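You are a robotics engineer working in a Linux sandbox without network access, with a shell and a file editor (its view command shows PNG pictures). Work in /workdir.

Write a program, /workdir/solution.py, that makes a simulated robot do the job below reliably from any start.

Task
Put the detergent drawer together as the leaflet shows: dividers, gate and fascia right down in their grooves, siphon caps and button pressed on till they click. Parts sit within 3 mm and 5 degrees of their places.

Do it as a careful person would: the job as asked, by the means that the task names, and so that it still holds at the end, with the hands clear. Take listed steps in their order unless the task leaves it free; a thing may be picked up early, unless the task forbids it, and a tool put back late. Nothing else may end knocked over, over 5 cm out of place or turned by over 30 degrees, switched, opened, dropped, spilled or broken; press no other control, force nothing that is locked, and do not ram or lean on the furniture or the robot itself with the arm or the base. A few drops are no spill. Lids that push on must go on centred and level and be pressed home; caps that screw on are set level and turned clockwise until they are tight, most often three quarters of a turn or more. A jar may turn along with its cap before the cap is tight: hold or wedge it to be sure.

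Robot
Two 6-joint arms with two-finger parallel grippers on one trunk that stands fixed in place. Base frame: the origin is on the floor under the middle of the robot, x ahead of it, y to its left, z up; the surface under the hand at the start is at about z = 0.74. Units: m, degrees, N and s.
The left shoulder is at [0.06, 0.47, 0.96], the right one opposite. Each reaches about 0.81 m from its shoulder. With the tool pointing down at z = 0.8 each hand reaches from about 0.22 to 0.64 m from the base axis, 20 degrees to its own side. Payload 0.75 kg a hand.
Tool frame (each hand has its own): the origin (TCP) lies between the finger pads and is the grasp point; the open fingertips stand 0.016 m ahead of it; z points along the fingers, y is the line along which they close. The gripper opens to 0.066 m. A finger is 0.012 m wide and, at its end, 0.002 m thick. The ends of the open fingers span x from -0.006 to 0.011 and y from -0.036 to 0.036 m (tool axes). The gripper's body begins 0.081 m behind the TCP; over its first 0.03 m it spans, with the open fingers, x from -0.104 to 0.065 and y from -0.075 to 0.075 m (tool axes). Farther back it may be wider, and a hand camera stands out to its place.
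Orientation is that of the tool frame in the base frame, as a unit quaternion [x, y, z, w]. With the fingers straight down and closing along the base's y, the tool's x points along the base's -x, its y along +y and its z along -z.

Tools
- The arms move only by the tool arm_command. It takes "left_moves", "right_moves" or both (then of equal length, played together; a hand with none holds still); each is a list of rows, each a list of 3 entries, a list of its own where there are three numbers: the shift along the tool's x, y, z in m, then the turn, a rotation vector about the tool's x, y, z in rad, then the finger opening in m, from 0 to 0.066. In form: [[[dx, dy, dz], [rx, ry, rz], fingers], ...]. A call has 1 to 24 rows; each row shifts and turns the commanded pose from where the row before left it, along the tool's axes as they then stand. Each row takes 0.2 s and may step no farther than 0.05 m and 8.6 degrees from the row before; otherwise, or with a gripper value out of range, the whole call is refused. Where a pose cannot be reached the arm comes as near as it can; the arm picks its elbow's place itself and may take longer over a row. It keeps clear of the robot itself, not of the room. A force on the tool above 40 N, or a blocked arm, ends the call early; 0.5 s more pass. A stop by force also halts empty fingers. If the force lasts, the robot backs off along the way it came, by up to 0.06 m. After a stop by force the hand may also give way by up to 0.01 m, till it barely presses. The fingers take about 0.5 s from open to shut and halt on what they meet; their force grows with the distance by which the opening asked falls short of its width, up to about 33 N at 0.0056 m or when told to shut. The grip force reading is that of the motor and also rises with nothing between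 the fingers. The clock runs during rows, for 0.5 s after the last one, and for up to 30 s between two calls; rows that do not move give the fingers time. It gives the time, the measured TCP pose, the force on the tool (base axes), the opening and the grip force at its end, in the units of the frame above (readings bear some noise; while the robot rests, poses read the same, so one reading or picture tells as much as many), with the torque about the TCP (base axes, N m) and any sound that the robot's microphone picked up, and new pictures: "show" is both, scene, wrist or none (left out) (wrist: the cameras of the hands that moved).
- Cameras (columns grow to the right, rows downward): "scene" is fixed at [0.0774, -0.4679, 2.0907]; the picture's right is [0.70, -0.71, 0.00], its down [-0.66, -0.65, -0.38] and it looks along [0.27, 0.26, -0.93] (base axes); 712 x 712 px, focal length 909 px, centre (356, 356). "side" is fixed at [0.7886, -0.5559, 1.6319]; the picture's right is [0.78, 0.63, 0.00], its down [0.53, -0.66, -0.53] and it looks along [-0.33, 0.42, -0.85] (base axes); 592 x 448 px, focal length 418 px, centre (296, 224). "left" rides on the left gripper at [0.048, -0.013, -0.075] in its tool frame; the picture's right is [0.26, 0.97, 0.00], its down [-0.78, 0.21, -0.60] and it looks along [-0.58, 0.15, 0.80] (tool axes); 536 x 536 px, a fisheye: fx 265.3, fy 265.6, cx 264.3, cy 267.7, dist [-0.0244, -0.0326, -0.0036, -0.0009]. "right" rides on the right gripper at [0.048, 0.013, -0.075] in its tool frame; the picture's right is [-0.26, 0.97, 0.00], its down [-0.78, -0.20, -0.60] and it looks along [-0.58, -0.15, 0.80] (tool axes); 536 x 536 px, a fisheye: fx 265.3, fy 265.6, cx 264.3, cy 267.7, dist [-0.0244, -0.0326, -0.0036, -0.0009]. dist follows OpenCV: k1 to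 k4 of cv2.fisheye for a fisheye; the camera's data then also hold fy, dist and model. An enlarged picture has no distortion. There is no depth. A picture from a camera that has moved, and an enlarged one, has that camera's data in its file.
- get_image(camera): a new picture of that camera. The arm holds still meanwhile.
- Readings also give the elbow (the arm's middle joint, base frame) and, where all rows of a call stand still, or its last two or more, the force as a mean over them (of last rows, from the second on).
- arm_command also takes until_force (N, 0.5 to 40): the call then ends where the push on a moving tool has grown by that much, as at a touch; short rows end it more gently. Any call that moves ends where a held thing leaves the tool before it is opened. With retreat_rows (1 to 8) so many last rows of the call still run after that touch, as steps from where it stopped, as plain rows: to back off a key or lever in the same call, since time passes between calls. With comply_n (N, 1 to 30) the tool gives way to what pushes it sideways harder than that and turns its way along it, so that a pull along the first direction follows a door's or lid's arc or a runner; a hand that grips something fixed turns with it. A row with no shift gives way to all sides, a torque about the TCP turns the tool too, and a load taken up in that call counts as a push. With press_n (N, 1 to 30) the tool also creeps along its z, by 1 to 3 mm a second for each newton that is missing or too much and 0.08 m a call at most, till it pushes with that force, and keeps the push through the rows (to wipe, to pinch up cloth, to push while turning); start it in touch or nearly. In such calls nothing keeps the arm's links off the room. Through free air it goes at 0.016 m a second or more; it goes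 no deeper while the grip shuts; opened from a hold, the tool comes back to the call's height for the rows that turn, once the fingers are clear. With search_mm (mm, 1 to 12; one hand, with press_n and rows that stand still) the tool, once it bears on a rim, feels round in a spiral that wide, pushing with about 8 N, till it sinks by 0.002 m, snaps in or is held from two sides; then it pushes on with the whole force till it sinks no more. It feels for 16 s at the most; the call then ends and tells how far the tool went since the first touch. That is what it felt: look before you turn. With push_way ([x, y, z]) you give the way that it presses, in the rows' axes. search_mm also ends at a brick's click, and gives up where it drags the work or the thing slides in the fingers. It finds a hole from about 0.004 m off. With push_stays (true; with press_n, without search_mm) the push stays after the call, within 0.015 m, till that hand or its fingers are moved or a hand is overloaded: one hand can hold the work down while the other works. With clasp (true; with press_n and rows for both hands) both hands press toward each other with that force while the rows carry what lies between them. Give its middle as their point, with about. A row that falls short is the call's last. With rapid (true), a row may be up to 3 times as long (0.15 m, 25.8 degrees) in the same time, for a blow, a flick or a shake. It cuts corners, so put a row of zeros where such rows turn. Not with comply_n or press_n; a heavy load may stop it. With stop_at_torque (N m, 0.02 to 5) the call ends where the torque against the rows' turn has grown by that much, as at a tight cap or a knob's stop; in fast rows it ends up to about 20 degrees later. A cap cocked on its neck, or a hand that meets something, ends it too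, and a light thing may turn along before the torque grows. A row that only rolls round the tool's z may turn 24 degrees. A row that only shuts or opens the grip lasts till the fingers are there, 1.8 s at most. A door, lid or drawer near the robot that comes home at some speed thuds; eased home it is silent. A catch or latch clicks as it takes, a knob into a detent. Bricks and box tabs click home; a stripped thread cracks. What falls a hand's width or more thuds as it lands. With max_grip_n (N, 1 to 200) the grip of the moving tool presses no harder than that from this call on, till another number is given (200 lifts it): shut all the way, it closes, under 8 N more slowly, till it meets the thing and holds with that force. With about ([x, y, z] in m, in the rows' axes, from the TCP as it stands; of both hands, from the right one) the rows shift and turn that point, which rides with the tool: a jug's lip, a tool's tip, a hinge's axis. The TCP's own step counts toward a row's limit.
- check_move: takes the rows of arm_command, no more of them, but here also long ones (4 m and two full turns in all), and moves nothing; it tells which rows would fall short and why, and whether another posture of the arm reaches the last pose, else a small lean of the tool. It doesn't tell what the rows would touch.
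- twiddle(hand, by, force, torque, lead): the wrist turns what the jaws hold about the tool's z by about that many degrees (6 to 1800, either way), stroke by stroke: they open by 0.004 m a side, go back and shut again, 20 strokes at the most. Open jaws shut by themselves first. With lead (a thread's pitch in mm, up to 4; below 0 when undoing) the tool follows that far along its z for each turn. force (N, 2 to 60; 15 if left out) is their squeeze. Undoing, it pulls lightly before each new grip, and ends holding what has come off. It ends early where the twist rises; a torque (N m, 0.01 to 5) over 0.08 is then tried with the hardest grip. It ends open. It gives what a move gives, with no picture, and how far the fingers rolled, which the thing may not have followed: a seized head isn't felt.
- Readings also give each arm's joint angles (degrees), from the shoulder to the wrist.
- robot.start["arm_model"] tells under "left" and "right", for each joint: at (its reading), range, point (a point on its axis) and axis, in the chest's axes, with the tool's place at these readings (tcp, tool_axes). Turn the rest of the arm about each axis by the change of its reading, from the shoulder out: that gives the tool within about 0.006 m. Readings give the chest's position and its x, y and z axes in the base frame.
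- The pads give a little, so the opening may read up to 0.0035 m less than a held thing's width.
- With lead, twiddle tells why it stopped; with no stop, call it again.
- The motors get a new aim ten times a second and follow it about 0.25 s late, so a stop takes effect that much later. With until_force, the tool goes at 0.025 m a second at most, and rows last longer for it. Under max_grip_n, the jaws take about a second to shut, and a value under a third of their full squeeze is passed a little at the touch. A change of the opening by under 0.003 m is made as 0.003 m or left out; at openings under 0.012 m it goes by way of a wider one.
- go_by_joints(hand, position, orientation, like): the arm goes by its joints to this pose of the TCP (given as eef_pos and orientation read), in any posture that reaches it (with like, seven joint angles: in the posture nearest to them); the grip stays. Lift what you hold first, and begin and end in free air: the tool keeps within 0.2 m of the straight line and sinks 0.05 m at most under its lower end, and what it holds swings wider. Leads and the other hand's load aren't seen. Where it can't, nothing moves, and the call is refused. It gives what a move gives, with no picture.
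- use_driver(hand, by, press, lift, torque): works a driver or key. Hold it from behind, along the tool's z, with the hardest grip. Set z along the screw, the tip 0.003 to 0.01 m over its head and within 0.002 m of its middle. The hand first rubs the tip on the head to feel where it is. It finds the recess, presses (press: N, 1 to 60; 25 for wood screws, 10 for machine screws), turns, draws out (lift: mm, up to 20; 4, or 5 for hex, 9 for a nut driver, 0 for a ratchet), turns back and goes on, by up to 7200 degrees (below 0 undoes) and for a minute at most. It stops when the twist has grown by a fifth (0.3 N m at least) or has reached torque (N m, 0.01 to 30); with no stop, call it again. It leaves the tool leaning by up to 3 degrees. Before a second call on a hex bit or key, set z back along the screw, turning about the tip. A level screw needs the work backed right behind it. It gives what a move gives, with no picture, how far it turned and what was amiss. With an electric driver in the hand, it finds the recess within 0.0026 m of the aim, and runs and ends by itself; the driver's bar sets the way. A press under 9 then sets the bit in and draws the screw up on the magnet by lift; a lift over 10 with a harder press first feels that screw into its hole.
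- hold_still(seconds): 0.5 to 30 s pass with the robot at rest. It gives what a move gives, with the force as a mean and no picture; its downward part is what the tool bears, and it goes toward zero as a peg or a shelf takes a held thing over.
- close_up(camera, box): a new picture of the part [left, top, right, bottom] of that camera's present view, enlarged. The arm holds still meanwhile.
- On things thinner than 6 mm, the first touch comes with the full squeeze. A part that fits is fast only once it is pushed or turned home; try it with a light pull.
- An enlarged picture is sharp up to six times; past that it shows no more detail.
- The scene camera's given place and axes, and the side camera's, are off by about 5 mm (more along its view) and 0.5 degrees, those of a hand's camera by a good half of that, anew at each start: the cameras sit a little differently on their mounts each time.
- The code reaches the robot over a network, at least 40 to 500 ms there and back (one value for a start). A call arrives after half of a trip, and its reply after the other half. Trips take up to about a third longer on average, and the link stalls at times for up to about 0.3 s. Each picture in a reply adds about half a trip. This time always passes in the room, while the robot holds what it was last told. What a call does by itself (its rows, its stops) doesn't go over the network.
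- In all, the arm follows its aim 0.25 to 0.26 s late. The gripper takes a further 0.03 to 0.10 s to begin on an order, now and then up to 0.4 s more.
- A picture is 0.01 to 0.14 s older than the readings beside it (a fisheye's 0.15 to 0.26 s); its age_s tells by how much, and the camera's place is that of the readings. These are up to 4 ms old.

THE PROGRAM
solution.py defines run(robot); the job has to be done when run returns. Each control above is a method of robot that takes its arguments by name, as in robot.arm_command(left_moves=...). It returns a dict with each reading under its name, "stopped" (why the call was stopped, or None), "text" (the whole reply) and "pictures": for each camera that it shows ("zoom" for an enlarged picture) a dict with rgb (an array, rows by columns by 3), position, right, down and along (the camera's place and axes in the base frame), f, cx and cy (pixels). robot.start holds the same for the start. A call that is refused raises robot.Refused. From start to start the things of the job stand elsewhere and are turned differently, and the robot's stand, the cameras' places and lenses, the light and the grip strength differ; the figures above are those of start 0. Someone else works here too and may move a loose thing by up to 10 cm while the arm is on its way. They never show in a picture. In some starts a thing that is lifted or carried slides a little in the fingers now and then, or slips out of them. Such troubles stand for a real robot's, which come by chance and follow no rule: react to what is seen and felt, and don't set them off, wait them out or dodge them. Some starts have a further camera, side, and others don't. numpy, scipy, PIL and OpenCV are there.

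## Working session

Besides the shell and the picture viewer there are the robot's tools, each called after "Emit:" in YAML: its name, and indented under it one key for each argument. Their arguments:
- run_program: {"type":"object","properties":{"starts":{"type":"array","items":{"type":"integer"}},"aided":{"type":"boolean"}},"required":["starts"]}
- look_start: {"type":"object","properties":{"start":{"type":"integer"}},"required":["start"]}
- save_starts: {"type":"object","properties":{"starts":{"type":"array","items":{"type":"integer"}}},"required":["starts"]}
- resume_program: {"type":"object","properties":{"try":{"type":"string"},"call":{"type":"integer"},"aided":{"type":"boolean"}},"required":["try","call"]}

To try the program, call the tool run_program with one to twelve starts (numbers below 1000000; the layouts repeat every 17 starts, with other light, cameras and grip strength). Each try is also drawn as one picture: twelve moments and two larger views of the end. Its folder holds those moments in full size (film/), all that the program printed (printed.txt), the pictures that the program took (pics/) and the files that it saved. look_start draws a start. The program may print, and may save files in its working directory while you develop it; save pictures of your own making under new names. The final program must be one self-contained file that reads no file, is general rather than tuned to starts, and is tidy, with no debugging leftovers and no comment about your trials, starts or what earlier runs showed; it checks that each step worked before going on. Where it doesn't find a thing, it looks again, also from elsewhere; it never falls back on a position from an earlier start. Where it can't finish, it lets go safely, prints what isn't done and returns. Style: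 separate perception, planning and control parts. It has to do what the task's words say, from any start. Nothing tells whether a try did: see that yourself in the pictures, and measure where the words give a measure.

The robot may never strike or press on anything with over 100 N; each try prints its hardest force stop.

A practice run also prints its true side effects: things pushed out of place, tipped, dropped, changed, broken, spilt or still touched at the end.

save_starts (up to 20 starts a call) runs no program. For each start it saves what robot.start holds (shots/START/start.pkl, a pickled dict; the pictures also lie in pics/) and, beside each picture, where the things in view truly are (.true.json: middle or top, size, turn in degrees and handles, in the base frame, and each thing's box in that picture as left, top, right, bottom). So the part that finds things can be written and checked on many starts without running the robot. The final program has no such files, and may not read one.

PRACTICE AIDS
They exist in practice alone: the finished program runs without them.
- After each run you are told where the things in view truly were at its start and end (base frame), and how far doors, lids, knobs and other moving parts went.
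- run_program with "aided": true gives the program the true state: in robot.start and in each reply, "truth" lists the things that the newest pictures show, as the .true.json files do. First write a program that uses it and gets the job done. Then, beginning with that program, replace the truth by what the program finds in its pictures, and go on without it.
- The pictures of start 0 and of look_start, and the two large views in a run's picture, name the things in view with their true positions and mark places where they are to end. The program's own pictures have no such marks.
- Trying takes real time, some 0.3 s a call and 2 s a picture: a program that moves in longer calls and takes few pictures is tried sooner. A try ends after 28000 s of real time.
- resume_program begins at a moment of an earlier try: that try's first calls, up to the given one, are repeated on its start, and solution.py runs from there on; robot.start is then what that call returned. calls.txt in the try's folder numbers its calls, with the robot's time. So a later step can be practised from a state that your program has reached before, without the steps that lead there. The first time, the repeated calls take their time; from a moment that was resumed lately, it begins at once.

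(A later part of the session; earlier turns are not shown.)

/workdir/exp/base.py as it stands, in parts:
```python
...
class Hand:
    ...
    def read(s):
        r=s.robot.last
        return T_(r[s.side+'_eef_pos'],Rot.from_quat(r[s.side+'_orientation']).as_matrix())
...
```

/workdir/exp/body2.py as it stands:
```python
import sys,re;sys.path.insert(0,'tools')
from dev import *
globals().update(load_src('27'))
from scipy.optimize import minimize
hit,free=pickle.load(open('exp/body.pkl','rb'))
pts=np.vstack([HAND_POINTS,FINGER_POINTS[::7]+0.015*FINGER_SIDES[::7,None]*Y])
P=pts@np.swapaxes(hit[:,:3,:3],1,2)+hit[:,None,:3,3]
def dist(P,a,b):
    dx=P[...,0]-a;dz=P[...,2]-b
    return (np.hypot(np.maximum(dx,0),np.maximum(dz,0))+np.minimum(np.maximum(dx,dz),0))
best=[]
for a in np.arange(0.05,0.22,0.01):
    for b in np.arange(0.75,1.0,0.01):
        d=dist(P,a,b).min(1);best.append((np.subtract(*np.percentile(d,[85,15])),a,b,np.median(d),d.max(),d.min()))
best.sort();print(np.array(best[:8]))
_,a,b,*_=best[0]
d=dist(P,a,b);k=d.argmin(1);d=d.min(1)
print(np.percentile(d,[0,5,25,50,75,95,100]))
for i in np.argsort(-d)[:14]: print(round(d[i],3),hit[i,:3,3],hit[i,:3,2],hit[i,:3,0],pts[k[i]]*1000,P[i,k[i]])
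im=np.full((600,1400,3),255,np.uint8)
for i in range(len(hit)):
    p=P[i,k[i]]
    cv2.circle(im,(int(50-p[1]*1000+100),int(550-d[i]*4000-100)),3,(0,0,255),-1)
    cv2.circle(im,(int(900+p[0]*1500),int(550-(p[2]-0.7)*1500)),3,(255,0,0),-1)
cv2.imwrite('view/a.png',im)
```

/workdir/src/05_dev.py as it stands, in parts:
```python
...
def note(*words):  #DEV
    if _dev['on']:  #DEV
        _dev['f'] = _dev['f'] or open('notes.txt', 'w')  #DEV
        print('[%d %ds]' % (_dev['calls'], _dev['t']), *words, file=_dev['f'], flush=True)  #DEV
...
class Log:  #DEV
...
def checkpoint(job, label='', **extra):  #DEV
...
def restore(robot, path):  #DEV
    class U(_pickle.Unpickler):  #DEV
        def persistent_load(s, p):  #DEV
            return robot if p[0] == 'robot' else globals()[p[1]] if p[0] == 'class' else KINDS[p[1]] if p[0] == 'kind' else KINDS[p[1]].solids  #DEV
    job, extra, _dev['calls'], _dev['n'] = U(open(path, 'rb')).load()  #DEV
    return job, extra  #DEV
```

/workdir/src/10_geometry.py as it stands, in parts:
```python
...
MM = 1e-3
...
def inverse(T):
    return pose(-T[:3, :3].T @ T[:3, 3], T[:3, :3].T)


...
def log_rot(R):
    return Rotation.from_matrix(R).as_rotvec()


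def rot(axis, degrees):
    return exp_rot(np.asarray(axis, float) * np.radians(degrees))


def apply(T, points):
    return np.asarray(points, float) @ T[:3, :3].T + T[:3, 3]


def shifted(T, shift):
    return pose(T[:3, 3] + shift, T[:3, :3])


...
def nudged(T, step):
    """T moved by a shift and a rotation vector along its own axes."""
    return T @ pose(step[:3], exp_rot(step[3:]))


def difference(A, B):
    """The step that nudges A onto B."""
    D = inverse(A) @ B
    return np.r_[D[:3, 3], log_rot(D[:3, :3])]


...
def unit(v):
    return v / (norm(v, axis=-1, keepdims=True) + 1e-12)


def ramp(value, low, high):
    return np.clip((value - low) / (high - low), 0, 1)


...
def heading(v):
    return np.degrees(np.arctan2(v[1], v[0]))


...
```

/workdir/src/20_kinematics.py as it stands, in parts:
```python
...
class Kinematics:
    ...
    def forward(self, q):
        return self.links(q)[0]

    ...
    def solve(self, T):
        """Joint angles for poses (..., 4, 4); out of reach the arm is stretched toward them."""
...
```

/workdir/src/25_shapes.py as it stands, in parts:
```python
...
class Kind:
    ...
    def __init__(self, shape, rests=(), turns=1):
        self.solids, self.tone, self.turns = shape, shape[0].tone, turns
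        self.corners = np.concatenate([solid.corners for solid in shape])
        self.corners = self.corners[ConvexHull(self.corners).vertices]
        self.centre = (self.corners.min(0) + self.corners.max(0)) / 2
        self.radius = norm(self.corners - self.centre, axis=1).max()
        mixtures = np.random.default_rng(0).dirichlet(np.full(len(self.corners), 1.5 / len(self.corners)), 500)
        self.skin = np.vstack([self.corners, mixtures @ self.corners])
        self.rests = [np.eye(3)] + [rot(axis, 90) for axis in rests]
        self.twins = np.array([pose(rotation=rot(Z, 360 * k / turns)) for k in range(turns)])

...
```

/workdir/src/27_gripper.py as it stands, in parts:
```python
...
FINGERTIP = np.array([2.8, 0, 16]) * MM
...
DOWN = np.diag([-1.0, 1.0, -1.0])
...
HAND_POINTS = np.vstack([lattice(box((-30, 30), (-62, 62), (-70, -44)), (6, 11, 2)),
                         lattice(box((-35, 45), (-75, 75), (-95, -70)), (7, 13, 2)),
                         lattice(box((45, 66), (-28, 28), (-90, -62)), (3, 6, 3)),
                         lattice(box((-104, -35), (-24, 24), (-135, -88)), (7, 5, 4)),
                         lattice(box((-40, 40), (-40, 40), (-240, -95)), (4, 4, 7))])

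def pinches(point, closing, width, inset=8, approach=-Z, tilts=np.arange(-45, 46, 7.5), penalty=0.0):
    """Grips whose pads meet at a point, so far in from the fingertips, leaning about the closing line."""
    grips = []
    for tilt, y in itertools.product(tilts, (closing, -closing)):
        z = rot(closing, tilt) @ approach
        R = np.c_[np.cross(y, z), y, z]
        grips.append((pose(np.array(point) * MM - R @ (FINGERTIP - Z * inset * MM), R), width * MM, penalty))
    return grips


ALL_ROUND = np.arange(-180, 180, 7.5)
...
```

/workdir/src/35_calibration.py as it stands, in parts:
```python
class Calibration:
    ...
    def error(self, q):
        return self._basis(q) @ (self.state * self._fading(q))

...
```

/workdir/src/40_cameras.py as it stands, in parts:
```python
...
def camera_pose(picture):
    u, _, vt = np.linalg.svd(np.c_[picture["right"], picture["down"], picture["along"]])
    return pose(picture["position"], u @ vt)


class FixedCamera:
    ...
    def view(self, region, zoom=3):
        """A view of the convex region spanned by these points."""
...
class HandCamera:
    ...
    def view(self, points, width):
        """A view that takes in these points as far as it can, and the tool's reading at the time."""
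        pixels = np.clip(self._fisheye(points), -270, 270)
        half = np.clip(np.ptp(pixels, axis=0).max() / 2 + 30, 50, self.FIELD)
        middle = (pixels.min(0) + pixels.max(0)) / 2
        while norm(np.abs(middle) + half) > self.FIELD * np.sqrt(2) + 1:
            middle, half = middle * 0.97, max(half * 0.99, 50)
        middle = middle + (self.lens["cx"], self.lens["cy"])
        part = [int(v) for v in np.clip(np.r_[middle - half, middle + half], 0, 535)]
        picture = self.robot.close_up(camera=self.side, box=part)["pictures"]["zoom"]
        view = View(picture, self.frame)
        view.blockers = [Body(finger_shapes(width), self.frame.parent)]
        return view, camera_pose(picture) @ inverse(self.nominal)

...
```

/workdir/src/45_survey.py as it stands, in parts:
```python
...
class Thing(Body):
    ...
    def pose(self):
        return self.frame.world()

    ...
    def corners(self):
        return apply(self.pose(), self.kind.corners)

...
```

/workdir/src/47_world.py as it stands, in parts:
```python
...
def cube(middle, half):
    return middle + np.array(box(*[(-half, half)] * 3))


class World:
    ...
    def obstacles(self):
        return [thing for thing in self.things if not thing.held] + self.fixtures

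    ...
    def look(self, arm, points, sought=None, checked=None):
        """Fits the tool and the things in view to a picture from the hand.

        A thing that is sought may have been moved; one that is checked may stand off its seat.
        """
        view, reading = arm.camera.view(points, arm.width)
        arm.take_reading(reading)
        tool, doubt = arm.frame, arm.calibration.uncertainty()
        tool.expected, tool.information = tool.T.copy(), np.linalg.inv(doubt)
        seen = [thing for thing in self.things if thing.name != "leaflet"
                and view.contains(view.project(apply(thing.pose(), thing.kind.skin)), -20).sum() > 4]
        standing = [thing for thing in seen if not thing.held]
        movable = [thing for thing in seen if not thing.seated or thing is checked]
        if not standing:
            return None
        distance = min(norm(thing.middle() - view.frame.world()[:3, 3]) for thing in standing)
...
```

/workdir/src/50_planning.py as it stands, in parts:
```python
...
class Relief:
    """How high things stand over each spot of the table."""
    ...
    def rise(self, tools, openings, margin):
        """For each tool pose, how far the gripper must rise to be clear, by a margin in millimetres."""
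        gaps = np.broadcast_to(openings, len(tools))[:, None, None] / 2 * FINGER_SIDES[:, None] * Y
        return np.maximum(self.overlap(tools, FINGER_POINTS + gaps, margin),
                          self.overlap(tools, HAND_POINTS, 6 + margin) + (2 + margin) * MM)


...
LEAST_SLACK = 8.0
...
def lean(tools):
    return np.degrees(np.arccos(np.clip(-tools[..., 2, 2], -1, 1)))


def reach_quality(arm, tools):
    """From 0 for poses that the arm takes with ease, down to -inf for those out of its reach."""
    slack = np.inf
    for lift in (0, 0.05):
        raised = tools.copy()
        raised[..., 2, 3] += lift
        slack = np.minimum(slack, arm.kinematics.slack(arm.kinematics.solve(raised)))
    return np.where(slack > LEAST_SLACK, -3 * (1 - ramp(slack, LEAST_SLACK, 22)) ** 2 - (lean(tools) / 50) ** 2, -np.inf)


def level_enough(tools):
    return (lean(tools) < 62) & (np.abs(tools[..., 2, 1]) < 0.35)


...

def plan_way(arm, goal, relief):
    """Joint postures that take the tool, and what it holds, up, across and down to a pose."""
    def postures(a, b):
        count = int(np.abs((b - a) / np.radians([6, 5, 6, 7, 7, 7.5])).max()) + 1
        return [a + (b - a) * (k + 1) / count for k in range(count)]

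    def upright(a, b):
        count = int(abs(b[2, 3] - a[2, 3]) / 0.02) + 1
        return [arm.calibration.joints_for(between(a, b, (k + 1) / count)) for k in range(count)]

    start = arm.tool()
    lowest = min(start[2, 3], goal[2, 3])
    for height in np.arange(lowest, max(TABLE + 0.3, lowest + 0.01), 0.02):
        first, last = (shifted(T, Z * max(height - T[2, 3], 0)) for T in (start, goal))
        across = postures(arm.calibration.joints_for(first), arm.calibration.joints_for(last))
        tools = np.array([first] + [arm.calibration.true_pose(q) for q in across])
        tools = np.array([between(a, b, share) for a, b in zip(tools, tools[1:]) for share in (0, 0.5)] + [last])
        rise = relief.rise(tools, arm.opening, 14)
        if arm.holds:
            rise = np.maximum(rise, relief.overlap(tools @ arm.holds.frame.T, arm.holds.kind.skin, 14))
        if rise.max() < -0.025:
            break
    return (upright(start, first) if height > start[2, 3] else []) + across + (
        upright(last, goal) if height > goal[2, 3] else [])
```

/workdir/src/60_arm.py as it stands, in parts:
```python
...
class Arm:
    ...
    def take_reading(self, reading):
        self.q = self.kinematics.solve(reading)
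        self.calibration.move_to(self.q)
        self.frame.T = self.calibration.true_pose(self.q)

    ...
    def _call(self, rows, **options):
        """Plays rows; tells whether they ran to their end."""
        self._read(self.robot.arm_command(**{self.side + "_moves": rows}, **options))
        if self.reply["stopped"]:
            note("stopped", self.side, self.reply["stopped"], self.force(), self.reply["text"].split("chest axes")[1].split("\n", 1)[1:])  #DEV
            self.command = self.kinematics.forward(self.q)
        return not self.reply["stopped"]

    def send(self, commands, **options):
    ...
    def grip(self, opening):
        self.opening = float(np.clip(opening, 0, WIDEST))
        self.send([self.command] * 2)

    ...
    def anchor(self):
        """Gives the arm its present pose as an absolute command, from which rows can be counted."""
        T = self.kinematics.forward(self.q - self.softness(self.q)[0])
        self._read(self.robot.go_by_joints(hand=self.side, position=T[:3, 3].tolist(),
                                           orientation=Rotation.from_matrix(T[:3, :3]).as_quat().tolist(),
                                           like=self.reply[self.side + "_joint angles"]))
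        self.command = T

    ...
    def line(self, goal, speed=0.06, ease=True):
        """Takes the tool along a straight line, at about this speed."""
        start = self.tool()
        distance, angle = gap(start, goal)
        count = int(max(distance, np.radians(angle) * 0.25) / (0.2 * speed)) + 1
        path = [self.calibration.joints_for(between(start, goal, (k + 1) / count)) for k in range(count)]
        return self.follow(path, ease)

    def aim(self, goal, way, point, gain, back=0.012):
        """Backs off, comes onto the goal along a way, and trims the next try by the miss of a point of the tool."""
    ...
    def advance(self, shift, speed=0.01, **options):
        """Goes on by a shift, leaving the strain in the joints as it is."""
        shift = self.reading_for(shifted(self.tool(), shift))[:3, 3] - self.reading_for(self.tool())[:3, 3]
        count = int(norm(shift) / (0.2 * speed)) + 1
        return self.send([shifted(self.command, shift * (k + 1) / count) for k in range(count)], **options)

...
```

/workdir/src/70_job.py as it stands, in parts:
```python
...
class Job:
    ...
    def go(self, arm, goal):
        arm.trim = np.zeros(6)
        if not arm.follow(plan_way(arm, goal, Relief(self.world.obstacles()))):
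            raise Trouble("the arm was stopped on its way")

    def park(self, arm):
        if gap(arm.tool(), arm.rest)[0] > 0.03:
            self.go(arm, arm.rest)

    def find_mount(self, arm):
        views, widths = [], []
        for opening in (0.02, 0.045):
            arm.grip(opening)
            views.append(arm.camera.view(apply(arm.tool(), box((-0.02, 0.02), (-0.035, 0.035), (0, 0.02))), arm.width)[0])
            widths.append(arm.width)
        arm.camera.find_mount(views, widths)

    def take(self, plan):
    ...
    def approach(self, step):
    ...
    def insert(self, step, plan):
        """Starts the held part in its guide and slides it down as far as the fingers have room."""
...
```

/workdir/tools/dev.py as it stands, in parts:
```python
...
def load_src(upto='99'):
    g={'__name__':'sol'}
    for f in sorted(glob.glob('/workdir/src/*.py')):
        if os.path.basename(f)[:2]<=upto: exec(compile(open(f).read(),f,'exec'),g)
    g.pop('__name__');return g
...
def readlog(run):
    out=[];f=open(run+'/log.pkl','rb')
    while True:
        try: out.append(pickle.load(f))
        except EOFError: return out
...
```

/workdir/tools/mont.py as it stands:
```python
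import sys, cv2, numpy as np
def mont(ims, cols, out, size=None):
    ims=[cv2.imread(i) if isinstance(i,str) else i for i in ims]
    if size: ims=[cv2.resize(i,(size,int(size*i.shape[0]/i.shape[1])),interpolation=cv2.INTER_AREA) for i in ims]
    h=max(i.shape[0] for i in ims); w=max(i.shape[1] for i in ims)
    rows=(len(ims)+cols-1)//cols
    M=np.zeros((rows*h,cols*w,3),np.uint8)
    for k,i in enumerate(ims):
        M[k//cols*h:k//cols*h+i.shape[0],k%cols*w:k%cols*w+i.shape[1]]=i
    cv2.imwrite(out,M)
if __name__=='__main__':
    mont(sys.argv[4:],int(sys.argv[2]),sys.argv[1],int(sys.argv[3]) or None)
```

View /workdir/view/a.png

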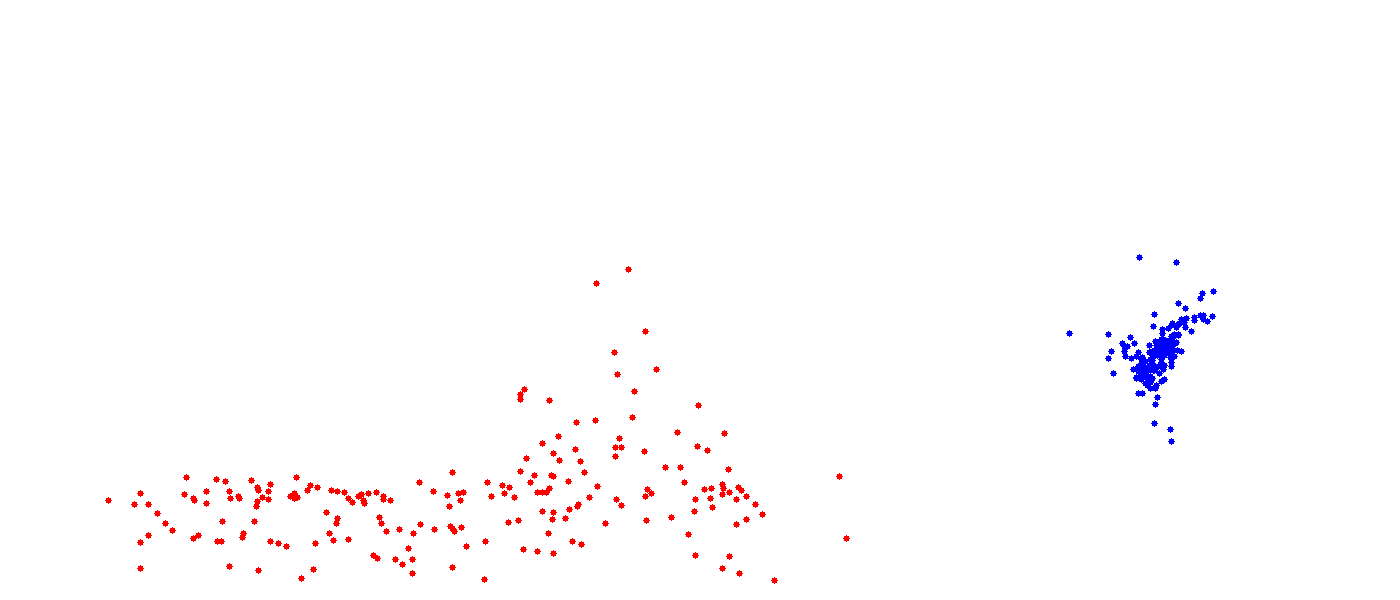

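```bash
cd /workdir && cat >> exp/body2.py <<'E'
F=free[::3];PF=pts@np.swapaxes(F[:,:3,:3],1,2)+F[:,None,:3,3]
def cyl(P,r,h):
    dx=np.hypot(P[...,0]-0.06,P[...,1]+0.47)-r;dz=P[...,2]-h
    return (np.hypot(np.maximum(dx,0),np.maximum(dz,0))+np.minimum(np.maximum(dx,dz),0))
for r in (0.10,0.12,0.13,0.14,0.15,0.16,0.17):
  for h in (0.9,0.95,1.0):
    d=np.minimum(dist(P,0.185,0.85),cyl(P,r,h)).min(1);f=np.minimum(dist(PF,0.185,0.85),cyl(PF,r,h)).min(1)
    print(r,h,np.percentile(d,[50,90,97,100]),(f<0).mean().round(3))
E
python3 exp/body2.py | tail -21
```

```text
0.1 0.9 [-0.01 -0.    0.    0.02] 0.129
0.1 0.95 [-0.01 -0.01 -0.    0.01] 0.144
0.1 1.0 [-0.01 -0.01 -0.    0.01] 0.145
0.12 0.9 [-0.01 -0.01 -0.    0.02] 0.146
0.12 0.95 [-0.02 -0.01 -0.01 -0.  ] 0.172
0.12 1.0 [-0.02 -0.01 -0.01 -0.  ] 0.172
0.13 0.9 [-0.02 -0.01 -0.    0.01] 0.156
0.13 0.95 [-0.02 -0.01 -0.01 -0.  ] 0.183
0.13 1.0 [-0.02 -0.01 -0.01 -0.  ] 0.185
0.14 0.9 [-0.02 -0.01 -0.    0.  ] 0.172
0.14 0.95 [-0.02 -0.01 -0.01 -0.  ] 0.203
0.14 1.0 [-0.02 -0.01 -0.01 -0.  ] 0.207
0.15 0.9 [-0.02 -0.01 -0.01  0.  ] 0.201
0.15 0.95 [-0.02 -0.01 -0.01 -0.  ] 0.232
0.15 1.0 [-0.03 -0.01 -0.01 -0.  ] 0.234
0.16 0.9 [-0.02 -0.01 -0.01 -0.  ] 0.219
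0.16 0.95 [-0.03 -0.01 -0.01 -0.  ] 0.253
0.16 1.0 [-0.03 -0.01 -0.01 -0.  ] 0.258
0.17 0.9 [-0.02 -0.01 -0.01 -0.  ] 0.24
0.17 0.95 [-0.03 -0.01 -0.01 -0.  ] 0.278
0.17 1.0 [-0.04 -0.01 -0.01 -0.  ] 0.286
```

```bash
cd /workdir && grep -n "aim\|rel" runs/023_start8/notes.txt | sed -n '10,62p' | cut -c1-120; grep -n "aim\|rel" runs/023_start8/notes.txt | sed -n '72,95p' | cut -c1-120; python3 - <<'E'
import sys;sys.path.insert(0,'tools')
from dev import *
L=readlog('runs/023_start8')
for i in list(range(67,84))+list(range(165,180)):
    n,kw,d,t=L[i]
    if n=='arm_command':print(i,len(kw.get('left_moves',[])),d.get('left_joint angles'),d.get('left_eef_pos'),[l for l in d['text'].splitlines() if 'reach' in l])
E
```

```text
48:[46 89s] checkpoint released
52:[57 120s]   aim [ 1.34  0.39  0.41 -0.04  0.06  0.08] [-2.1  0.5  1.5]
55:[59 123s]   aim [-0.78  0.38 -1.1   0.01  0.28  0.17] [ 2.1 -0.6  1.7]
57:[60 125s]   aim [-1.1   0.52  0.79  0.11  0.04  0.03] [ 1.3 -0.6  2.4]
64:[67 144s] rel [ 3.78 21.68 30.95  3.81 21.47 35.6 ]
66:[68 147s]   aim [-0.23 -0.58  2.29 -0.01  0.05  0.09] [ 7.3 -8.6 -3.1]
68:[69 147s] rel [1.54 7.71 4.47 1.69 7.48 9.33]
69:[70 151s]   aim [-0.49 -0.33 -0.61 -0.08 -0.06 -0.14] [ 8.2 -9.4 -3.1]
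71:[71 151s] rel [1.18 4.83 3.44 1.11 4.63 8.1 ]
72:[72 153s]   aim [ 0.22 -0.44 -0.09 -0.25 -0.31 -0.08] [ 7.3 -9.  -2.7]
74:[73 153s] rel [1.09 4.13 2.41 1.29 3.92 7.08]
75:[74 156s]   aim [ 1.21 -0.87  0.5   0.1  -0.17  0.06] [ 6.9 -9.3 -2.4]
76:[75 159s]   aim [-0.34 -0.04 -0.5  -0.18  0.02  0.21] [ 6.7 -9.1 -2.4]
78:[76 159s] rel [1.26 4.25 2.85 1.48 4.04 7.56]
79:[77 162s]   aim [-1.14  1.85 -3.16  0.25  0.22  0.2 ] [ 6.1 -8.2 -0.9]
80:[78 164s]   aim [-0.56  2.17 -3.27  0.35  0.22 -0.14] [ 4.1 -6.6 -0.6]
81:[79 167s]   aim [ 1.06 -1.05  3.95 -0.37 -0.2  -0.17] [ 7.9 -8.3 -2.6]
82:[80 169s]   aim [-0.55 -0.8   0.95  0.07 -0.13 -0.07] [ 7.4 -8.7 -3.5]
83:[81 171s]   aim [-2.24  1.45 -3.49  0.37 -0.    0.1 ] [ 7.2 -8.  -1.3]
84:[82 173s]   aim [ 1.19 -0.86  2.54 -0.07  0.02  0.16] [ 7.  -8.7 -2. ]
86:[83 173s] rel [0.98 2.86 0.15 1.05 2.65 4.83]
89:[85 176s] rel [ 0.09 -0.39 -5.63  0.36 -0.58 -1.05]
92:[88 182s] rel [ 0.97 23.28 27.17  0.9  23.06 32.03]
93:[89 185s]   aim [ 0.73 -0.1   1.08 -0.12 -0.14  0.  ] [ 6.3 -8.7 -2.8]
95:[90 185s] rel [ 2.14  6.64  5.8   2.2   6.45 10.35]
96:[91 188s]   aim [-0.17 -0.68  0.39 -0.02  0.11 -0.18] [ 7.4 -8.9 -3.4]
97:[92 190s]   aim [-0.22  0.47 -1.54  0.21  0.21 -0.13] [ 6.8 -8.5 -1.7]
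99:[93 190s] rel [2.07 4.88 4.18 2.   4.64 9.27]
100:[94 194s]   aim [ 0.75 -0.42 -1.28 -0.04 -0.04 -0.1 ] [ 6.7 -9.  -2.9]
101:[95 196s]   aim [-0.63  1.58 -3.83  0.33  0.17  0.34] [ 5.8 -7.3 -0.8]
102:[96 198s]   aim [-1.15  0.23 -2.53  0.37  0.17 -0.23] [ 5.4 -6.2 -1.7]
104:[97 198s] rel [1.78 5.39 4.97 1.72 5.16 9.95]
105:[98 201s]   aim [-0.66 -0.36  2.21  0.    0.02 -0.11] [ 6.8 -7.6 -0.9]
106:[99 204s]   aim [ 0.15 -1.74  3.69 -0.32 -0.18  0.17] [ 8.2 -9.2 -3.5]
107:[100 206s]   aim [ 0.3   0.58  1.56  0.11 -0.09 -0.09] [ 7.6 -9.5 -2.2]
109:[101 206s] rel [1.76 3.37 0.37 1.63 3.17 4.92]
110:[102 209s]   aim [ 0.32 -0.27  0.86 -0.03  0.19  0.18] [ 6.6 -9.1 -3.7]
112:[103 209s] rel [1.29 3.83 1.87 1.46 3.6  6.77]
113:[104 212s]   aim [ 1.02 -0.66 -0.32 -0.36 -0.17 -0.09] [ 6.4 -8.8 -1.9]
115:[105 212s] rel [1.19 2.96 3.01 1.28 2.76 7.56]
116:[106 215s]   aim [-0.25  0.47 -1.34 -0.07  0.11  0.01] [ 5.9 -8.2 -2.2]
118:[107 215s] rel [1.76 4.13 4.12 1.84 3.92 8.79]
119:[108 218s]   aim [ 0.05 -0.07  0.99  0.12 -0.03  0.11] [ 7.9 -8.4 -3.1]
121:[109 218s] rel [1.37 4.29 1.69 1.47 4.06 6.59]
122:[110 220s]   aim [-0.47  1.69 -2.66  0.22  0.06  0.02] [ 6.1 -7.7 -1.4]
123:[111 223s]   aim [ 1.05 -0.15  2.16 -0.06 -0.29  0.09] [ 7.2 -8.5 -2.1]
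125:[112 223s] rel [1.4  3.07 0.58 1.56 2.88 5.08]
128:[114 225s] rel [-0.32 -0.44 -6.12 -0.   -0.6  -2.09]
131:[116 230s] rel [  0.4   -0.1  -40.61   0.08  -0.1  -40.16]
135:[119 235s] checkpoint released
139:[129 266s]   aim [-1.67 -0.41  1.06  0.18  0.56  0.15] [-6.8  4.3  3.8]
147:[136 282s] rel [ 0.57 22.61 32.49  0.18 22.4  37.17]
149:[137 285s]   aim [ 0.53  0.43  2.84  0.02 -0.37  0.25] [  6.6 -14.   -3.6]
178:[165 341s] rel [ -0.7  -24.8   28.89  -1.07 -24.51  34.36]
180:[166 345s]   aim [ 1.53  2.36  0.14  0.2   0.08 -0.03] [-4.6  7.8  0.8]
182:[167 345s] rel [  4.37 -10.36   6.68   4.31 -10.12  11.77]
183:[168 348s]   aim [-0.51 -1.39 -0.45  0.37  0.04  0.23] [-5.8  6.9  0.2]
184:[169 351s]   aim [-0.43  0.32 -0.74  0.27  0.07  0.08] [-5.6  7.   0.9]
186:[170 351s] rel [ 2.08 -4.9   4.16  1.92 -4.74  8.27]
187:[171 354s]   aim [ 1.05 -1.13  0.85  0.08 -0.32  0.03] [-5.7  7.4  0.3]
188:[172 356s]   aim [-0.78  0.95 -0.04  0.26  0.14 -0.08] [-5.8  7.3  0.7]
189:[173 358s]   aim [-1.05  0.01 -0.7   0.01 -0.06 -0.13] [-5.9  7.2  0.7]
190:[174 361s]   aim [-0.22 -0.52  0.87 -0.1   0.07 -0.  ] [-6.1  7.   0.7]
192:[175 361s] rel [ 1.42 -5.43  2.33  1.24 -5.24  6.76]
193:[176 364s]   aim [ 0.66 -0.22  0.16  0.05  0.07  0.1 ] [-5.8  8.2  0.7]
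195:[177 364s] rel [ 1.29 -5.7   2.63  1.2  -5.51  7.04]
196:[178 367s]   aim [-0.58  1.86 -0.32  0.2   0.06 -0.12] [-6.1  9.   1.1]
197:[179 369s]   aim [ 0.29 -0.77 -0.57  0.07 -0.16 -0.23] [-6.2  7.7 -0.2]
199:[180 369s] rel [ 0.72 -6.24  3.34  0.89 -6.02  8.1 ]
202:[182 372s] rel [ 0.39 -0.17 -7.99  0.08 -0.02 -4.  ]
205:[184 377s] rel [  0.16   1.41 -41.3    0.48   1.43 -42.77]
209:[187 382s] checkpoint released
213:[196 402s]   aim [ 14.33  -9.48 -75.55  -5.48   0.68   9.77] [-0.3  0.7  2.2]
216:[198 405s]   aim [ 10.02  -2.17 -77.4   -3.58   0.08   7.56] [-0.2  0.8  2.8]
218:[199 408s]   aim [ 11.44   3.65 -76.4   -2.86  -0.28   8.06] [-1.9 -3.4  2.3]
220:[200 411s]   aim [ 10.87  -2.12 -77.53  -3.18   0.16   7.88] [-0.8 -1.9  2.1]
222:[201 413s]   aim [ 10.66   0.05 -78.7   -3.04  -0.07   7.67] [-1.2 -1.9  2.6]
68 7 [51.5, 48.0, 0.0, 63.3, -22.2, 51.4, -124.1] [0.4831, 0.0324, 0.8274] []
70 7 [51.7, 47.8, 0.0, 63.8, -22.3, 51.5, -123.6] [0.4802, 0.033, 0.8263] []
72 7 [51.7, 47.7, 0.0, 64.0, -22.2, 51.5, -123.8] [0.4796, 0.0333, 0.826] []
74 7 [51.7, 47.3, 0.0, 65.1, -22.3, 50.4, -123.4] [0.4784, 0.0341, 0.825] []
75 7 [51.8, 47.6, 0.0, 64.3, -22.5, 51.0, -123.7] [0.4798, 0.0331, 0.826] []
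77 7 [51.8, 47.6, 0.0, 63.9, -22.4, 50.9, -123.6] [0.4807, 0.0311, 0.8288] []
78 7 [51.9, 47.5, 0.0, 64.0, -22.5, 51.0, -123.2] [0.4801, 0.0308, 0.8289] []
79 7 [51.8, 48.0, 0.0, 64.3, -22.6, 51.0, -123.2] [0.4787, 0.0336, 0.8218] []
80 7 [51.6, 47.7, 0.0, 64.4, -22.2, 50.8, -123.6] [0.4803, 0.0336, 0.8248] []
81 7 [51.6, 47.7, 0.0, 63.6, -22.0, 51.2, -124.0] [0.4819, 0.0315, 0.8292] []
82 7 [51.8, 47.6, 0.0, 65.0, -22.6, 50.5, -123.2] [0.4785, 0.0337, 0.8232] []
166 7 [54.4, 47.9, 0.0, 57.1, -4.6, 68.5, -132.0] [0.4064, 0.011, 0.8411] []
168 7 [54.0, 47.7, 0.0, 58.4, -5.1, 66.9, -132.3] [0.4115, 0.0148, 0.8374] []
169 7 [54.1, 48.2, 0.0, 57.4, -5.2, 67.6, -132.2] [0.4114, 0.013, 0.8377] []
171 7 [54.0, 48.4, 0.0, 57.2, -4.8, 68.1, -132.4] [0.4103, 0.0141, 0.8361] []
172 7 [54.1, 48.7, 0.0, 56.5, -5.1, 68.2, -132.2] [0.4118, 0.0122, 0.8369] []
173 7 [54.0, 48.7, 0.0, 56.3, -5.1, 68.7, -132.2] [0.4122, 0.0129, 0.8376] []
174 7 [54.1, 48.6, 0.0, 56.9, -5.2, 68.1, -132.3] [0.4113, 0.0134, 0.836] []
176 7 [54.2, 48.5, 0.0, 57.0, -5.2, 68.0, -132.1] [0.4104, 0.0132, 0.8364] []
178 7 [54.2, 48.9, 0.0, 56.1, -5.1, 68.5, -132.0] [0.4116, 0.0112, 0.8368] []
179 7 [54.0, 48.4, 0.0, 57.0, -5.0, 68.3, -132.0] [0.4109, 0.0137, 0.8371] []
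```

```bash
cd /workdir && cat > exp/chk.py <<'E'
import sys;sys.path.insert(0,'tools')
from dev import *
globals().update(load_src('40'))
L=readlog(sys.argv[1]);st=L[0][2]
nom={}
for s in ('left','right'):
    m=st['arm_model'][s];r=pose(st[s+"_eef_pos"], Rotation.from_matrix(np.transpose(m["tool_axes"])).as_matrix())
    nom[s]=inverse(r)@camera_pose(st['pictures'][s])
for i in range(int(sys.argv[2]),int(sys.argv[3])):
    n,kw,d,t=L[i]
    if n=='close_up' and kw['camera'] in nom:
        s=kw['camera'];p=L[i-1][2]
        if s+'_eef_pos' not in p: continue
        A=pose(p[s+'_eef_pos'],Rotation.from_quat(p[s+'_orientation']).as_matrix());B=camera_pose(d['pictures']['zoom'])@inverse(nom[s])
        print(i,s,(B[:3,3]-A[:3,3])*1000,np.degrees(log_rot(B[:3,:3]@A[:3,:3].T)),d.get('time'),p['time'],d['pictures']['zoom'].get('age_s'))
print(d.keys())
E
python3 exp/chk.py runs/023_start8 25 104; python3 - <<'E'
import pickle,numpy as np
np.set_printoptions(precision=2,suppress=True)
for k in range(15,22):
    d=pickle.load(open('/workdir/runs/023_start8/look%03d.pkl'%k,'rb'))
    print(k,[(n,(T[:3,3]*1000 if not h else (np.linalg.inv(d['tool'])@T)[:3,3]*1000)) for n,T,h,s in d['things'] if h or n=='drawer'])
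E
```

```text
27 right [ 0.67  0.1  -0.28] [ 0.07 -0.31 -0.06] None 54.5 0.224
29 right [ 0.36  0.28 -0.05] [ 0.04 -0.18 -0.03] None 57.5 0.216
33 right [ 0.48  0.1  -0.19] [ 0.02 -0.2  -0.04] None 64.8 0.237
35 right [0.55 0.21 0.04] [ 0.04 -0.17 -0.02] None 70.4 0.245
37 right [ 0.6  -0.14 -0.08] [ 0.07 -0.12 -0.07] None 74.0 0.221
39 right [ 0.48  0.24 -0.31] [ 0.01 -0.15 -0.  ] None 77.1 0.23
41 right [-0.16 -0.68 -0.85] [ 0.02 -0.07 -0.12] None 80.2 0.238
43 right [ 0.68  0.41 -0.01] [ 0.2  -0.03 -0.03] None 84.9 0.226
46 right [-0.62 -0.98 -0.53] [-0.34  0.22 -0.02] None 89.8 0.222
52 left [-0.05 -0.2  -0.43] [-0.03 -0.02  0.05] None 110.3 0.2
56 left [ 0.08 -0.2  -0.32] [0.04 0.05 0.03] None 117.6 0.204
58 left [ 0.06 -0.37 -0.51] [0.01 0.04 0.08] None 120.7 0.206
63 left [-0.44  0.    0.4 ] [ 0.1   0.13 -0.02] None 130.4 0.2
67 left [-1.06 -1.61 -0.22] [-0.23 -0.07 -0.02] None 144.5 0.213
69 left [-1.02 -1.55 -0.21] [-0.16 -0.07 -0.06] None 147.8 0.193
71 left [-0.79 -1.04 -0.02] [-0.06 -0.17 -0.06] None 151.0 0.195
73 left [-1.07 -1.13 -1.22] [-0.25 -0.43 -0.24] None 153.9 0.209
76 left [-1.04 -1.54 -0.43] [-0.17 -0.1  -0.01] None 159.3 0.197
83 left [-1.07 -1.1  -0.4 ] [-0.12 -0.07  0.06] None 173.8 0.192
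85 left [-1.06 -1.27 -0.32] [-0.18 -0.08 -0.09] None 176.5 0.202
88 left [-0.78 -1.24 -0.36] [-0.07 -0.07 -0.06] None 182.4 0.201
90 left [-0.94 -1.32 -0.11] [-0.17 -0.17  0.01] None 185.7 0.2
93 left [-0.71 -1.42 -0.22] [-0.16 -0.17 -0.07] None 190.9 0.193
97 left [-0.89 -1.23 -0.46] [-0.09 -0.1  -0.11] None 198.6 0.213
101 left [-1.46 -1.03 -1.14] [-0.1  -0.07 -0.01] None 206.4 0.192
103 left [-1.31 -1.13 -0.13] [-0.18 -0.04 -0.05] None 209.3 0.197
dict_keys(['stopped', 'text', '1.64 times; it has an f, cx and cy of its own', 'truth', 'pictures'])
15 [('drawer', array([447.39,  -1.96, 740.01])), ('short divider', array([-9.15,  0.09, 36.79]))]
16 [('drawer', array([447.39,  -1.89, 740.01])), ('short divider', array([-9.07,  0.11, 36.86]))]
17 [('drawer', array([447.4 ,  -1.74, 740.01])), ('short divider', array([-9.05,  0.13, 36.89]))]
18 [('drawer', array([447.27,  -1.72, 740.01])), ('short divider', array([-9.07,  0.11, 36.95]))]
19 [('drawer', array([447.4 ,  -1.95, 740.01])), ('short divider', array([-9.05,  0.07, 36.95]))]
20 [('drawer', array([447.37,  -1.78, 740.01])), ('short divider', array([-9.03,  0.13, 36.97]))]
21 [('drawer', array([446.49,  -1.38, 740.01])), ('short divider', array([-9.28,  0.17, 37.17]))]
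```

```bash
cd /workdir && cat > exp/chk2.py <<'E'
import sys;sys.path.insert(0,'tools')
from dev import *
globals().update(load_src('40'))
L=readlog(sys.argv[1]);st=L[0][2]
nom={}
for s in ('left','right'):
    m=st['arm_model'][s];r=pose(st[s+"_eef_pos"], Rotation.from_matrix(np.transpose(m["tool_axes"])).as_matrix())
    nom[s]=inverse(r)@camera_pose(st['pictures'][s])
    print(s,nom[s][:3,3]*1000,st['pictures'][s]['position'],st[s+'_eef_pos'],m['tcp'])
for S in nom:
  rows=[];A_=[];b_=[]
  for i in range(1,len(L)):
    n,kw,d,t=L[i]
    if n=='close_up' and kw['camera']==S:
        s=S;p=L[i-1][2]
        if s+'_eef_pos' not in p: continue
        A=pose(p[s+'_eef_pos'],Rotation.from_quat(p[s+'_orientation']).as_matrix());C=camera_pose(d['pictures']['zoom'])
        rows.append(np.r_[i,(inverse(A)@C)[:3,3]*1000,np.degrees(log_rot((inverse(A)@C)[:3,:3]@nom[s][:3,:3].T)),heading(A[:3,0])])
        A_.append(np.c_[A[:3,:3],np.eye(3)]);b_.append(C[:3,3]-A[:3,3])
  print(np.array(rows)[[0,1,2,3,4,5,6,7,8,9,10,-12,-8,-4,-3,-2,-1]])
  x=np.linalg.lstsq(np.vstack(A_),np.concatenate(b_),rcond=None)[0];print(x*1000,(np.vstack(A_)@x-np.concatenate(b_)).std()*1000)
print(d['text'][:600])
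E
python3 exp/chk2.py runs/023_start8
```

```text
left [ 48.96 -13.22 -74.98] [0.37 0.23 1.09] [0.4138, 0.2435, 1.011] [0.4137, 0.2438, 0.051]
right [ 47.72  12.74 -74.1 ] [ 0.24 -0.04  1.15] [0.2823, -0.0571, 1.0711] [0.2825, -0.0571, 0.1111]
[[   3.     48.98  -13.19  -75.03   -0.02   -0.      0.01  179.89]
 [   5.     49.13  -13.29  -75.03   -0.08   -0.03    0.02  179.89]
 [  52.     48.87  -13.39  -74.55    0.04   -0.02   -0.03 -179.01]
 [  56.     48.7   -13.48  -74.75   -0.02    0.05   -0.04 -177.67]
 [  58.     48.64  -13.62  -74.57    0.03    0.04   -0.08 -177.35]
 [  63.     49.36  -13.37  -75.24   -0.11    0.13   -0.03 -177.41]
 [  67.     47.95  -11.83  -75.15   -0.21    0.1    -0.08   -6.74]
 [  69.     48.01  -11.78  -75.16   -0.16    0.09   -0.01   -6.75]
 [  71.     48.14  -12.15  -75.37   -0.06    0.17    0.03   -6.53]
 [  73.     47.03  -12.23  -74.59   -0.28    0.46    0.14   -6.68]
 [  76.     47.85  -11.82  -75.01   -0.15    0.12   -0.06   -6.91]
 [ 156.     48.7   -13.52  -74.52   -0.06   -0.01    0.02 -177.31]
 [ 167.     47.83  -12.37  -74.93   -0.21    0.11   -0.06   -7.82]
 [ 180.     47.57  -12.08  -74.74   -0.15    0.13   -0.01   -7.49]
 [ 182.     47.79  -12.02  -74.65   -0.15    0.11   -0.04   -7.71]
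 [ 184.     47.61  -12.4   -74.8    -0.15    0.13   -0.08   -6.85]
 [ 187.     47.82  -11.56  -75.1    -0.14    0.14    0.01   -7.14]]
[ 48.26 -12.8  -74.67  -0.64  -0.67   0.21] 0.22530895781574542
[[   9.     47.96   12.65  -73.65   -0.     -0.11    0.02 -179.66]
 [  11.     47.86   12.5   -73.78   -0.04   -0.07    0.01 -179.66]
 [  23.     47.76   12.97  -74.19   -0.15   -0.07   -0.05   92.06]
 [  27.     47.64   12.98  -73.95   -0.31    0.05   -0.05   91.95]
 [  29.     47.92   12.85  -74.02   -0.18    0.03   -0.04   92.81]
 [  33.     47.72   12.94  -73.94   -0.2     0.01   -0.04   93.74]
 [  35.     47.93   13.03  -74.1    -0.16    0.06   -0.04   83.18]
 [  37.     47.52   13.2   -74.13   -0.13    0.08    0.02   82.86]
 [  39.     47.86   12.96  -73.73   -0.14    0.03   -0.06   82.37]
 [  41.     46.7    12.58  -73.65   -0.11    0.03    0.08   82.73]
 [  43.     47.92   13.36  -74.06   -0.02    0.2     0.03   82.41]
 [ 232.     48.82   12.38  -74.09   -0.05    0.16   -0.08 -105.46]
 [ 273.     48.81   12.7   -73.99    0.02    0.1    -0.08 -105.52]
 [ 299.     48.84   12.68  -73.97    0.1     0.03   -0.03 -106.44]
 [ 301.     49.12   12.7   -74.17   -0.01    0.16    0.02 -104.82]
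 [ 319.     48.59   13.4   -73.46   -0.03    0.15   -0.12 -105.28]
 [ 322.     48.65   12.49  -74.29    0.04    0.16   -0.05 -106.82]]
[ 48.15  12.77 -74.51   0.18  -0.23  -0.82] 0.2429737356684827
1.09 times; it has an f, cx and cy of its own
```

```bash
cd /workdir && python3 - <<'E'
p='src/40_cameras.py';s=open(p).read()
s=s.replace('''as far as it can, and the tool's reading at the time."""''','''as far as it can."""''')
s=s.replace("return view, camera_pose(picture) @ inverse(self.nominal)","return view")
open(p,'w').write(s)
p='src/47_world.py';s=open(p).read()
s=s.replace("""        view, reading = arm.camera.view(points, arm.width)
        arm.take_reading(reading)
""","""        view = arm.camera.view(points, arm.width)
""")
open(p,'w').write(s)
p='src/70_job.py';s=open(p).read()
s=s.replace("(0, 0.02))), arm.width)[0])","(0, 0.02))), arm.width))")
s+='''
    def press(self, step):
        """Pushes a part down onto its seat with the shut fingertips."""
        world, thing = self.world, step.thing
        arm, tool = plan_press(self.arms, thing, Relief(world.obstacles()))
        for other in self.arms:
            if other is not arm:
                self.park(other)
        top = lambda: apply(thing.pose(), thing.kind.top)
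        over = lambda height: shifted(tool, top() + height * Z - apply(tool, FINGERTIP))
        self.go(arm, over(0.035))
        arm.grip(0)
        world.look(arm, cube(top(), 0.05), sought=world.drawer, checked=thing)
        note("before press", difference(step.seat, thing.frame.T)[:3] / MM, lean(tool))  #DEV
        for tries in range(6):
            arm.aim(over(0.005), -Z, FINGERTIP, 0.7)
            if tries == 0:
                world.look(arm, cube(top(), 0.05))
            if norm((apply(arm.tool(), FINGERTIP) - top())[:2]) < 0.0012 + tries * 0.0003:
                break
        arm.sounds = ""
        before = apply(arm.tool(), FINGERTIP)  #DEV
        for force in (10, 20, 30):
            arm.press(force, 2)
            note("pressed", force, (apply(arm.tool(), FINGERTIP) - before) / MM, arm.force(), arm.reply["text"][-300:])  #DEV
            if "click" in arm.sounds:
                break
        arm.advance(0.05 * Z, 0.05)
        arm.anchor()
        arm.line(over(0.035))
        world.look(arm, cube(top(), 0.05), sought=world.drawer, checked=thing)
        note("after press", difference(step.seat, thing.frame.T)[:3] / MM)  #DEV
        checkpoint(self, "pressed")  #DEV
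'''
open(p,'w').write(s)
p='src/25_shapes.py';s=open(p).read()
s=s.replace("""        mixtures = np""","""        self.top = self.corners[self.corners[:, 2] > self.corners[:, 2].max() - 1e-4].mean(0)
        mixtures = np""")
open(p,'w').write(s)
p='src/50_planning.py';s=open(p).read()
a=s.index("def reach_quality");b=s.index("def level_enough")
s=s[:a]+'''def trunk_clearance(arm, readings):
    """How far the hand stays from the bar in front of the trunk and from its arm's own foot."""
    x, y, z = np.moveaxis(HAND_CORNERS @ np.swapaxes(readings[:, :3, :3], 1, 2) + readings[:, None, :3, 3], -1, 0)
    radius = np.hypot(x - arm.kinematics.shoulder[0], y - arm.kinematics.shoulder[1])
    return np.minimum(np.maximum(x - 0.18, z - 0.845), np.maximum(radius - 0.11, z - 0.95)).min(1)


def reach_quality(arm, tools):
    """From 0 for poses that the arm takes with ease, down to -inf for those out of its reach."""
    readings = tools @ inverse(nudged(np.eye(4), arm.calibration.error(arm.q)))
    clearance, slack = trunk_clearance(arm, readings), np.inf
    for lift in (0, 0.05):
        readings[:, 2, 3] += lift
        slack = np.minimum(slack, arm.kinematics.slack(arm.kinematics.solve(readings)))
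    quality = -3 * (1 - ramp(slack, LEAST_SLACK, 22)) ** 2 - 3 * (1 - ramp(clearance, 0, 0.03)) ** 2 - (lean(tools) / 50) ** 2
    return np.where((slack > LEAST_SLACK) & (clearance > 0), quality, -np.inf)


'''+s[b:]
s=s.replace('''def plan_way(''','''def plan_press(arms, thing, relief):
    """The arm and the tool's pose that best put the shut fingertips on top of a thing."""
    top, best = apply(thing.pose(), thing.kind.top), (-np.inf, None, None)
    for arm in arms:
        across = unit(np.cross(top - arm.kinematics.shoulder, Z))
        turns = [rot(across, tilt) @ rot(Z, yaw) @ DOWN for tilt in range(0, 41, 5) for yaw in ALL_ROUND]
        tools = np.array([pose(top + 0.003 * Z - R @ FINGERTIP, R) for R in turns])
        quality = reach_quality(arm, tools) - lean(tools) / 20 - 300 * np.maximum(relief.rise(tools, 0, 3), 0)
        quality -= np.abs(tools[:, 2, 1]) + 0.3 * np.abs(arm.kinematics.solve(tools)[:, 5] - arm.q[5])
        if quality.max() > best[0]:
            best = quality.max(), arm, tools[quality.argmax()]
    return best[1:]


def plan_way(''')
open(p,'w').write(s)
p='src/27_gripper.py';s=open(p).read()
s=s.replace('''

def pinches(''','''HAND_CORNERS = np.vstack([HAND_POINTS[::4], HAND_POINTS[ConvexHull(HAND_POINTS).vertices], FINGERTIP])


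def pinches(''',1)
open(p,'w').write(s)
p='src/60_arm.py';s=open(p).read()
s=s.replace('''        return not self.reply["stopped"]
''','''        if "out of reach" in self.reply["text"]:
            note("OUT OF REACH", [l for l in self.reply["text"].splitlines() if "out of reach" in l])  #DEV
            self.command = self.kinematics.forward(self.q)
            return False
        return not self.reply["stopped"]
''')
open(p,'w').write(s)
E
cat > exp/e19.py <<'E'
def run(robot):
    robot=Log(robot);J,ex=restore(robot,'/workdir/runs/023_start8/state187.pkl');W=J.world
    ex['plan'].thing.frame.T=ex['plan'].goal.copy()
    for st in J.steps[4:6]:
        plan=J.approach(st);J.take(plan);J.insert(st,plan)
        if st.clicks: J.press(st)
E
tools/mk.sh exp/e19.py; sed -n '185,190p' runs/023_start8/calls.txt | cut -c1-100
```

```text
185 379.7 s arm_command
186 382.1 s arm_command
187 382.5 s close_up
188 389.2 s arm_command
189 390.6 s arm_command
190 394.7 s arm_command
```

Emit:
resume_program:
  try: "runs/023_start8"
  call: 187
  aided: true

```text
start 8: the program crashed; ended at 502 s after 55 calls; force stops 0; side effects: none; picture: runs/025_start8/film.png
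truly, at the start (base frame, m): detergent drawer middle [0.449, -0.004, 0.764], turned -99.0 degrees; long divider middle [0.477, -0.29, 0.771], turned -88.0 degrees; short divider middle [0.42, 0.249, 0.771], turned -89.0 degrees; short divider middle [0.421, 0.184, 0.771], turned -89.0 degrees; liquid gate middle [0.31, 0.215, 0.776], turned -89.0 degrees; softener cover middle [0.393, -0.221, 0.759], turned 90.0 degrees; drawer fascia middle [0.369, 0.316, 0.784], turned -89.0 degrees; siphon cap middle [0.295, -0.18, 0.757], turned -47.0 degrees; siphon cap middle [0.296, -0.282, 0.757], turned 143.0 degrees; release button middle [0.404, -0.403, 0.757], turned -68.0 degrees; divider board middle [0.37, 0.254, 0.75], turned -89.0 degrees; drawer leaflet middle [0.679, 0.007, 0.873], turned -92.0 degrees; yellow t-shirt middle [0.625, 0.514, 0.775], its own corners (two of the hem, then the upper outer ends) [[0.63, 0.594, 0.742], [0.648, 0.518, 0.741], [0.527, 0.497, 0.741], [0.698, 0.574, 0.743]], the middle of its top edge [0.572, 0.422, 0.742], 17% lying open; siphon board middle [0.392, -0.293, 0.751], turned -88.0 degrees
truly, at the end (base frame, m): detergent drawer middle [0.451, -0.008, 0.764], turned -99.0 degrees; long divider middle [0.451, -0.008, 0.766], turned -99.0 degrees; short divider middle [0.485, 0.023, 0.766], turned 81.0 degrees; short divider middle [0.473, -0.05, 0.766], turned 81.0 degrees; liquid gate middle [0.425, 0.006, 0.771], turned 80.0 degrees; softener cover middle [0.393, -0.221, 0.759], turned 90.0 degrees; drawer fascia middle [0.369, 0.316, 0.784], turned -89.0 degrees; siphon cap middle [0.479, -0.014, 0.766], turned -84.0 degrees; siphon cap middle [0.296, -0.284, 0.757], turned -119.0 degrees; release button middle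 [0.404, -0.403, 0.757], turned -69.0 degrees; drawer leaflet middle [0.679, 0.007, 0.873], turned -92.0 degrees; siphon board middle [0.392, -0.293, 0.751], turned -88.0 degrees; divider board middle [0.37, 0.254, 0.75], turned -89.0 degrees
Traceback (most recent call last):
  File "solution.py", line 1969, in run
    plan=J.approach(st);J.take(plan);J.insert(st,plan)
  File "solution.py", line 1863, in approach
    arm, thing = plan.arm, plan.thing
                 ^^^^^^^^
AttributeError: 'NoneType' object has no attribute 'arm'
```

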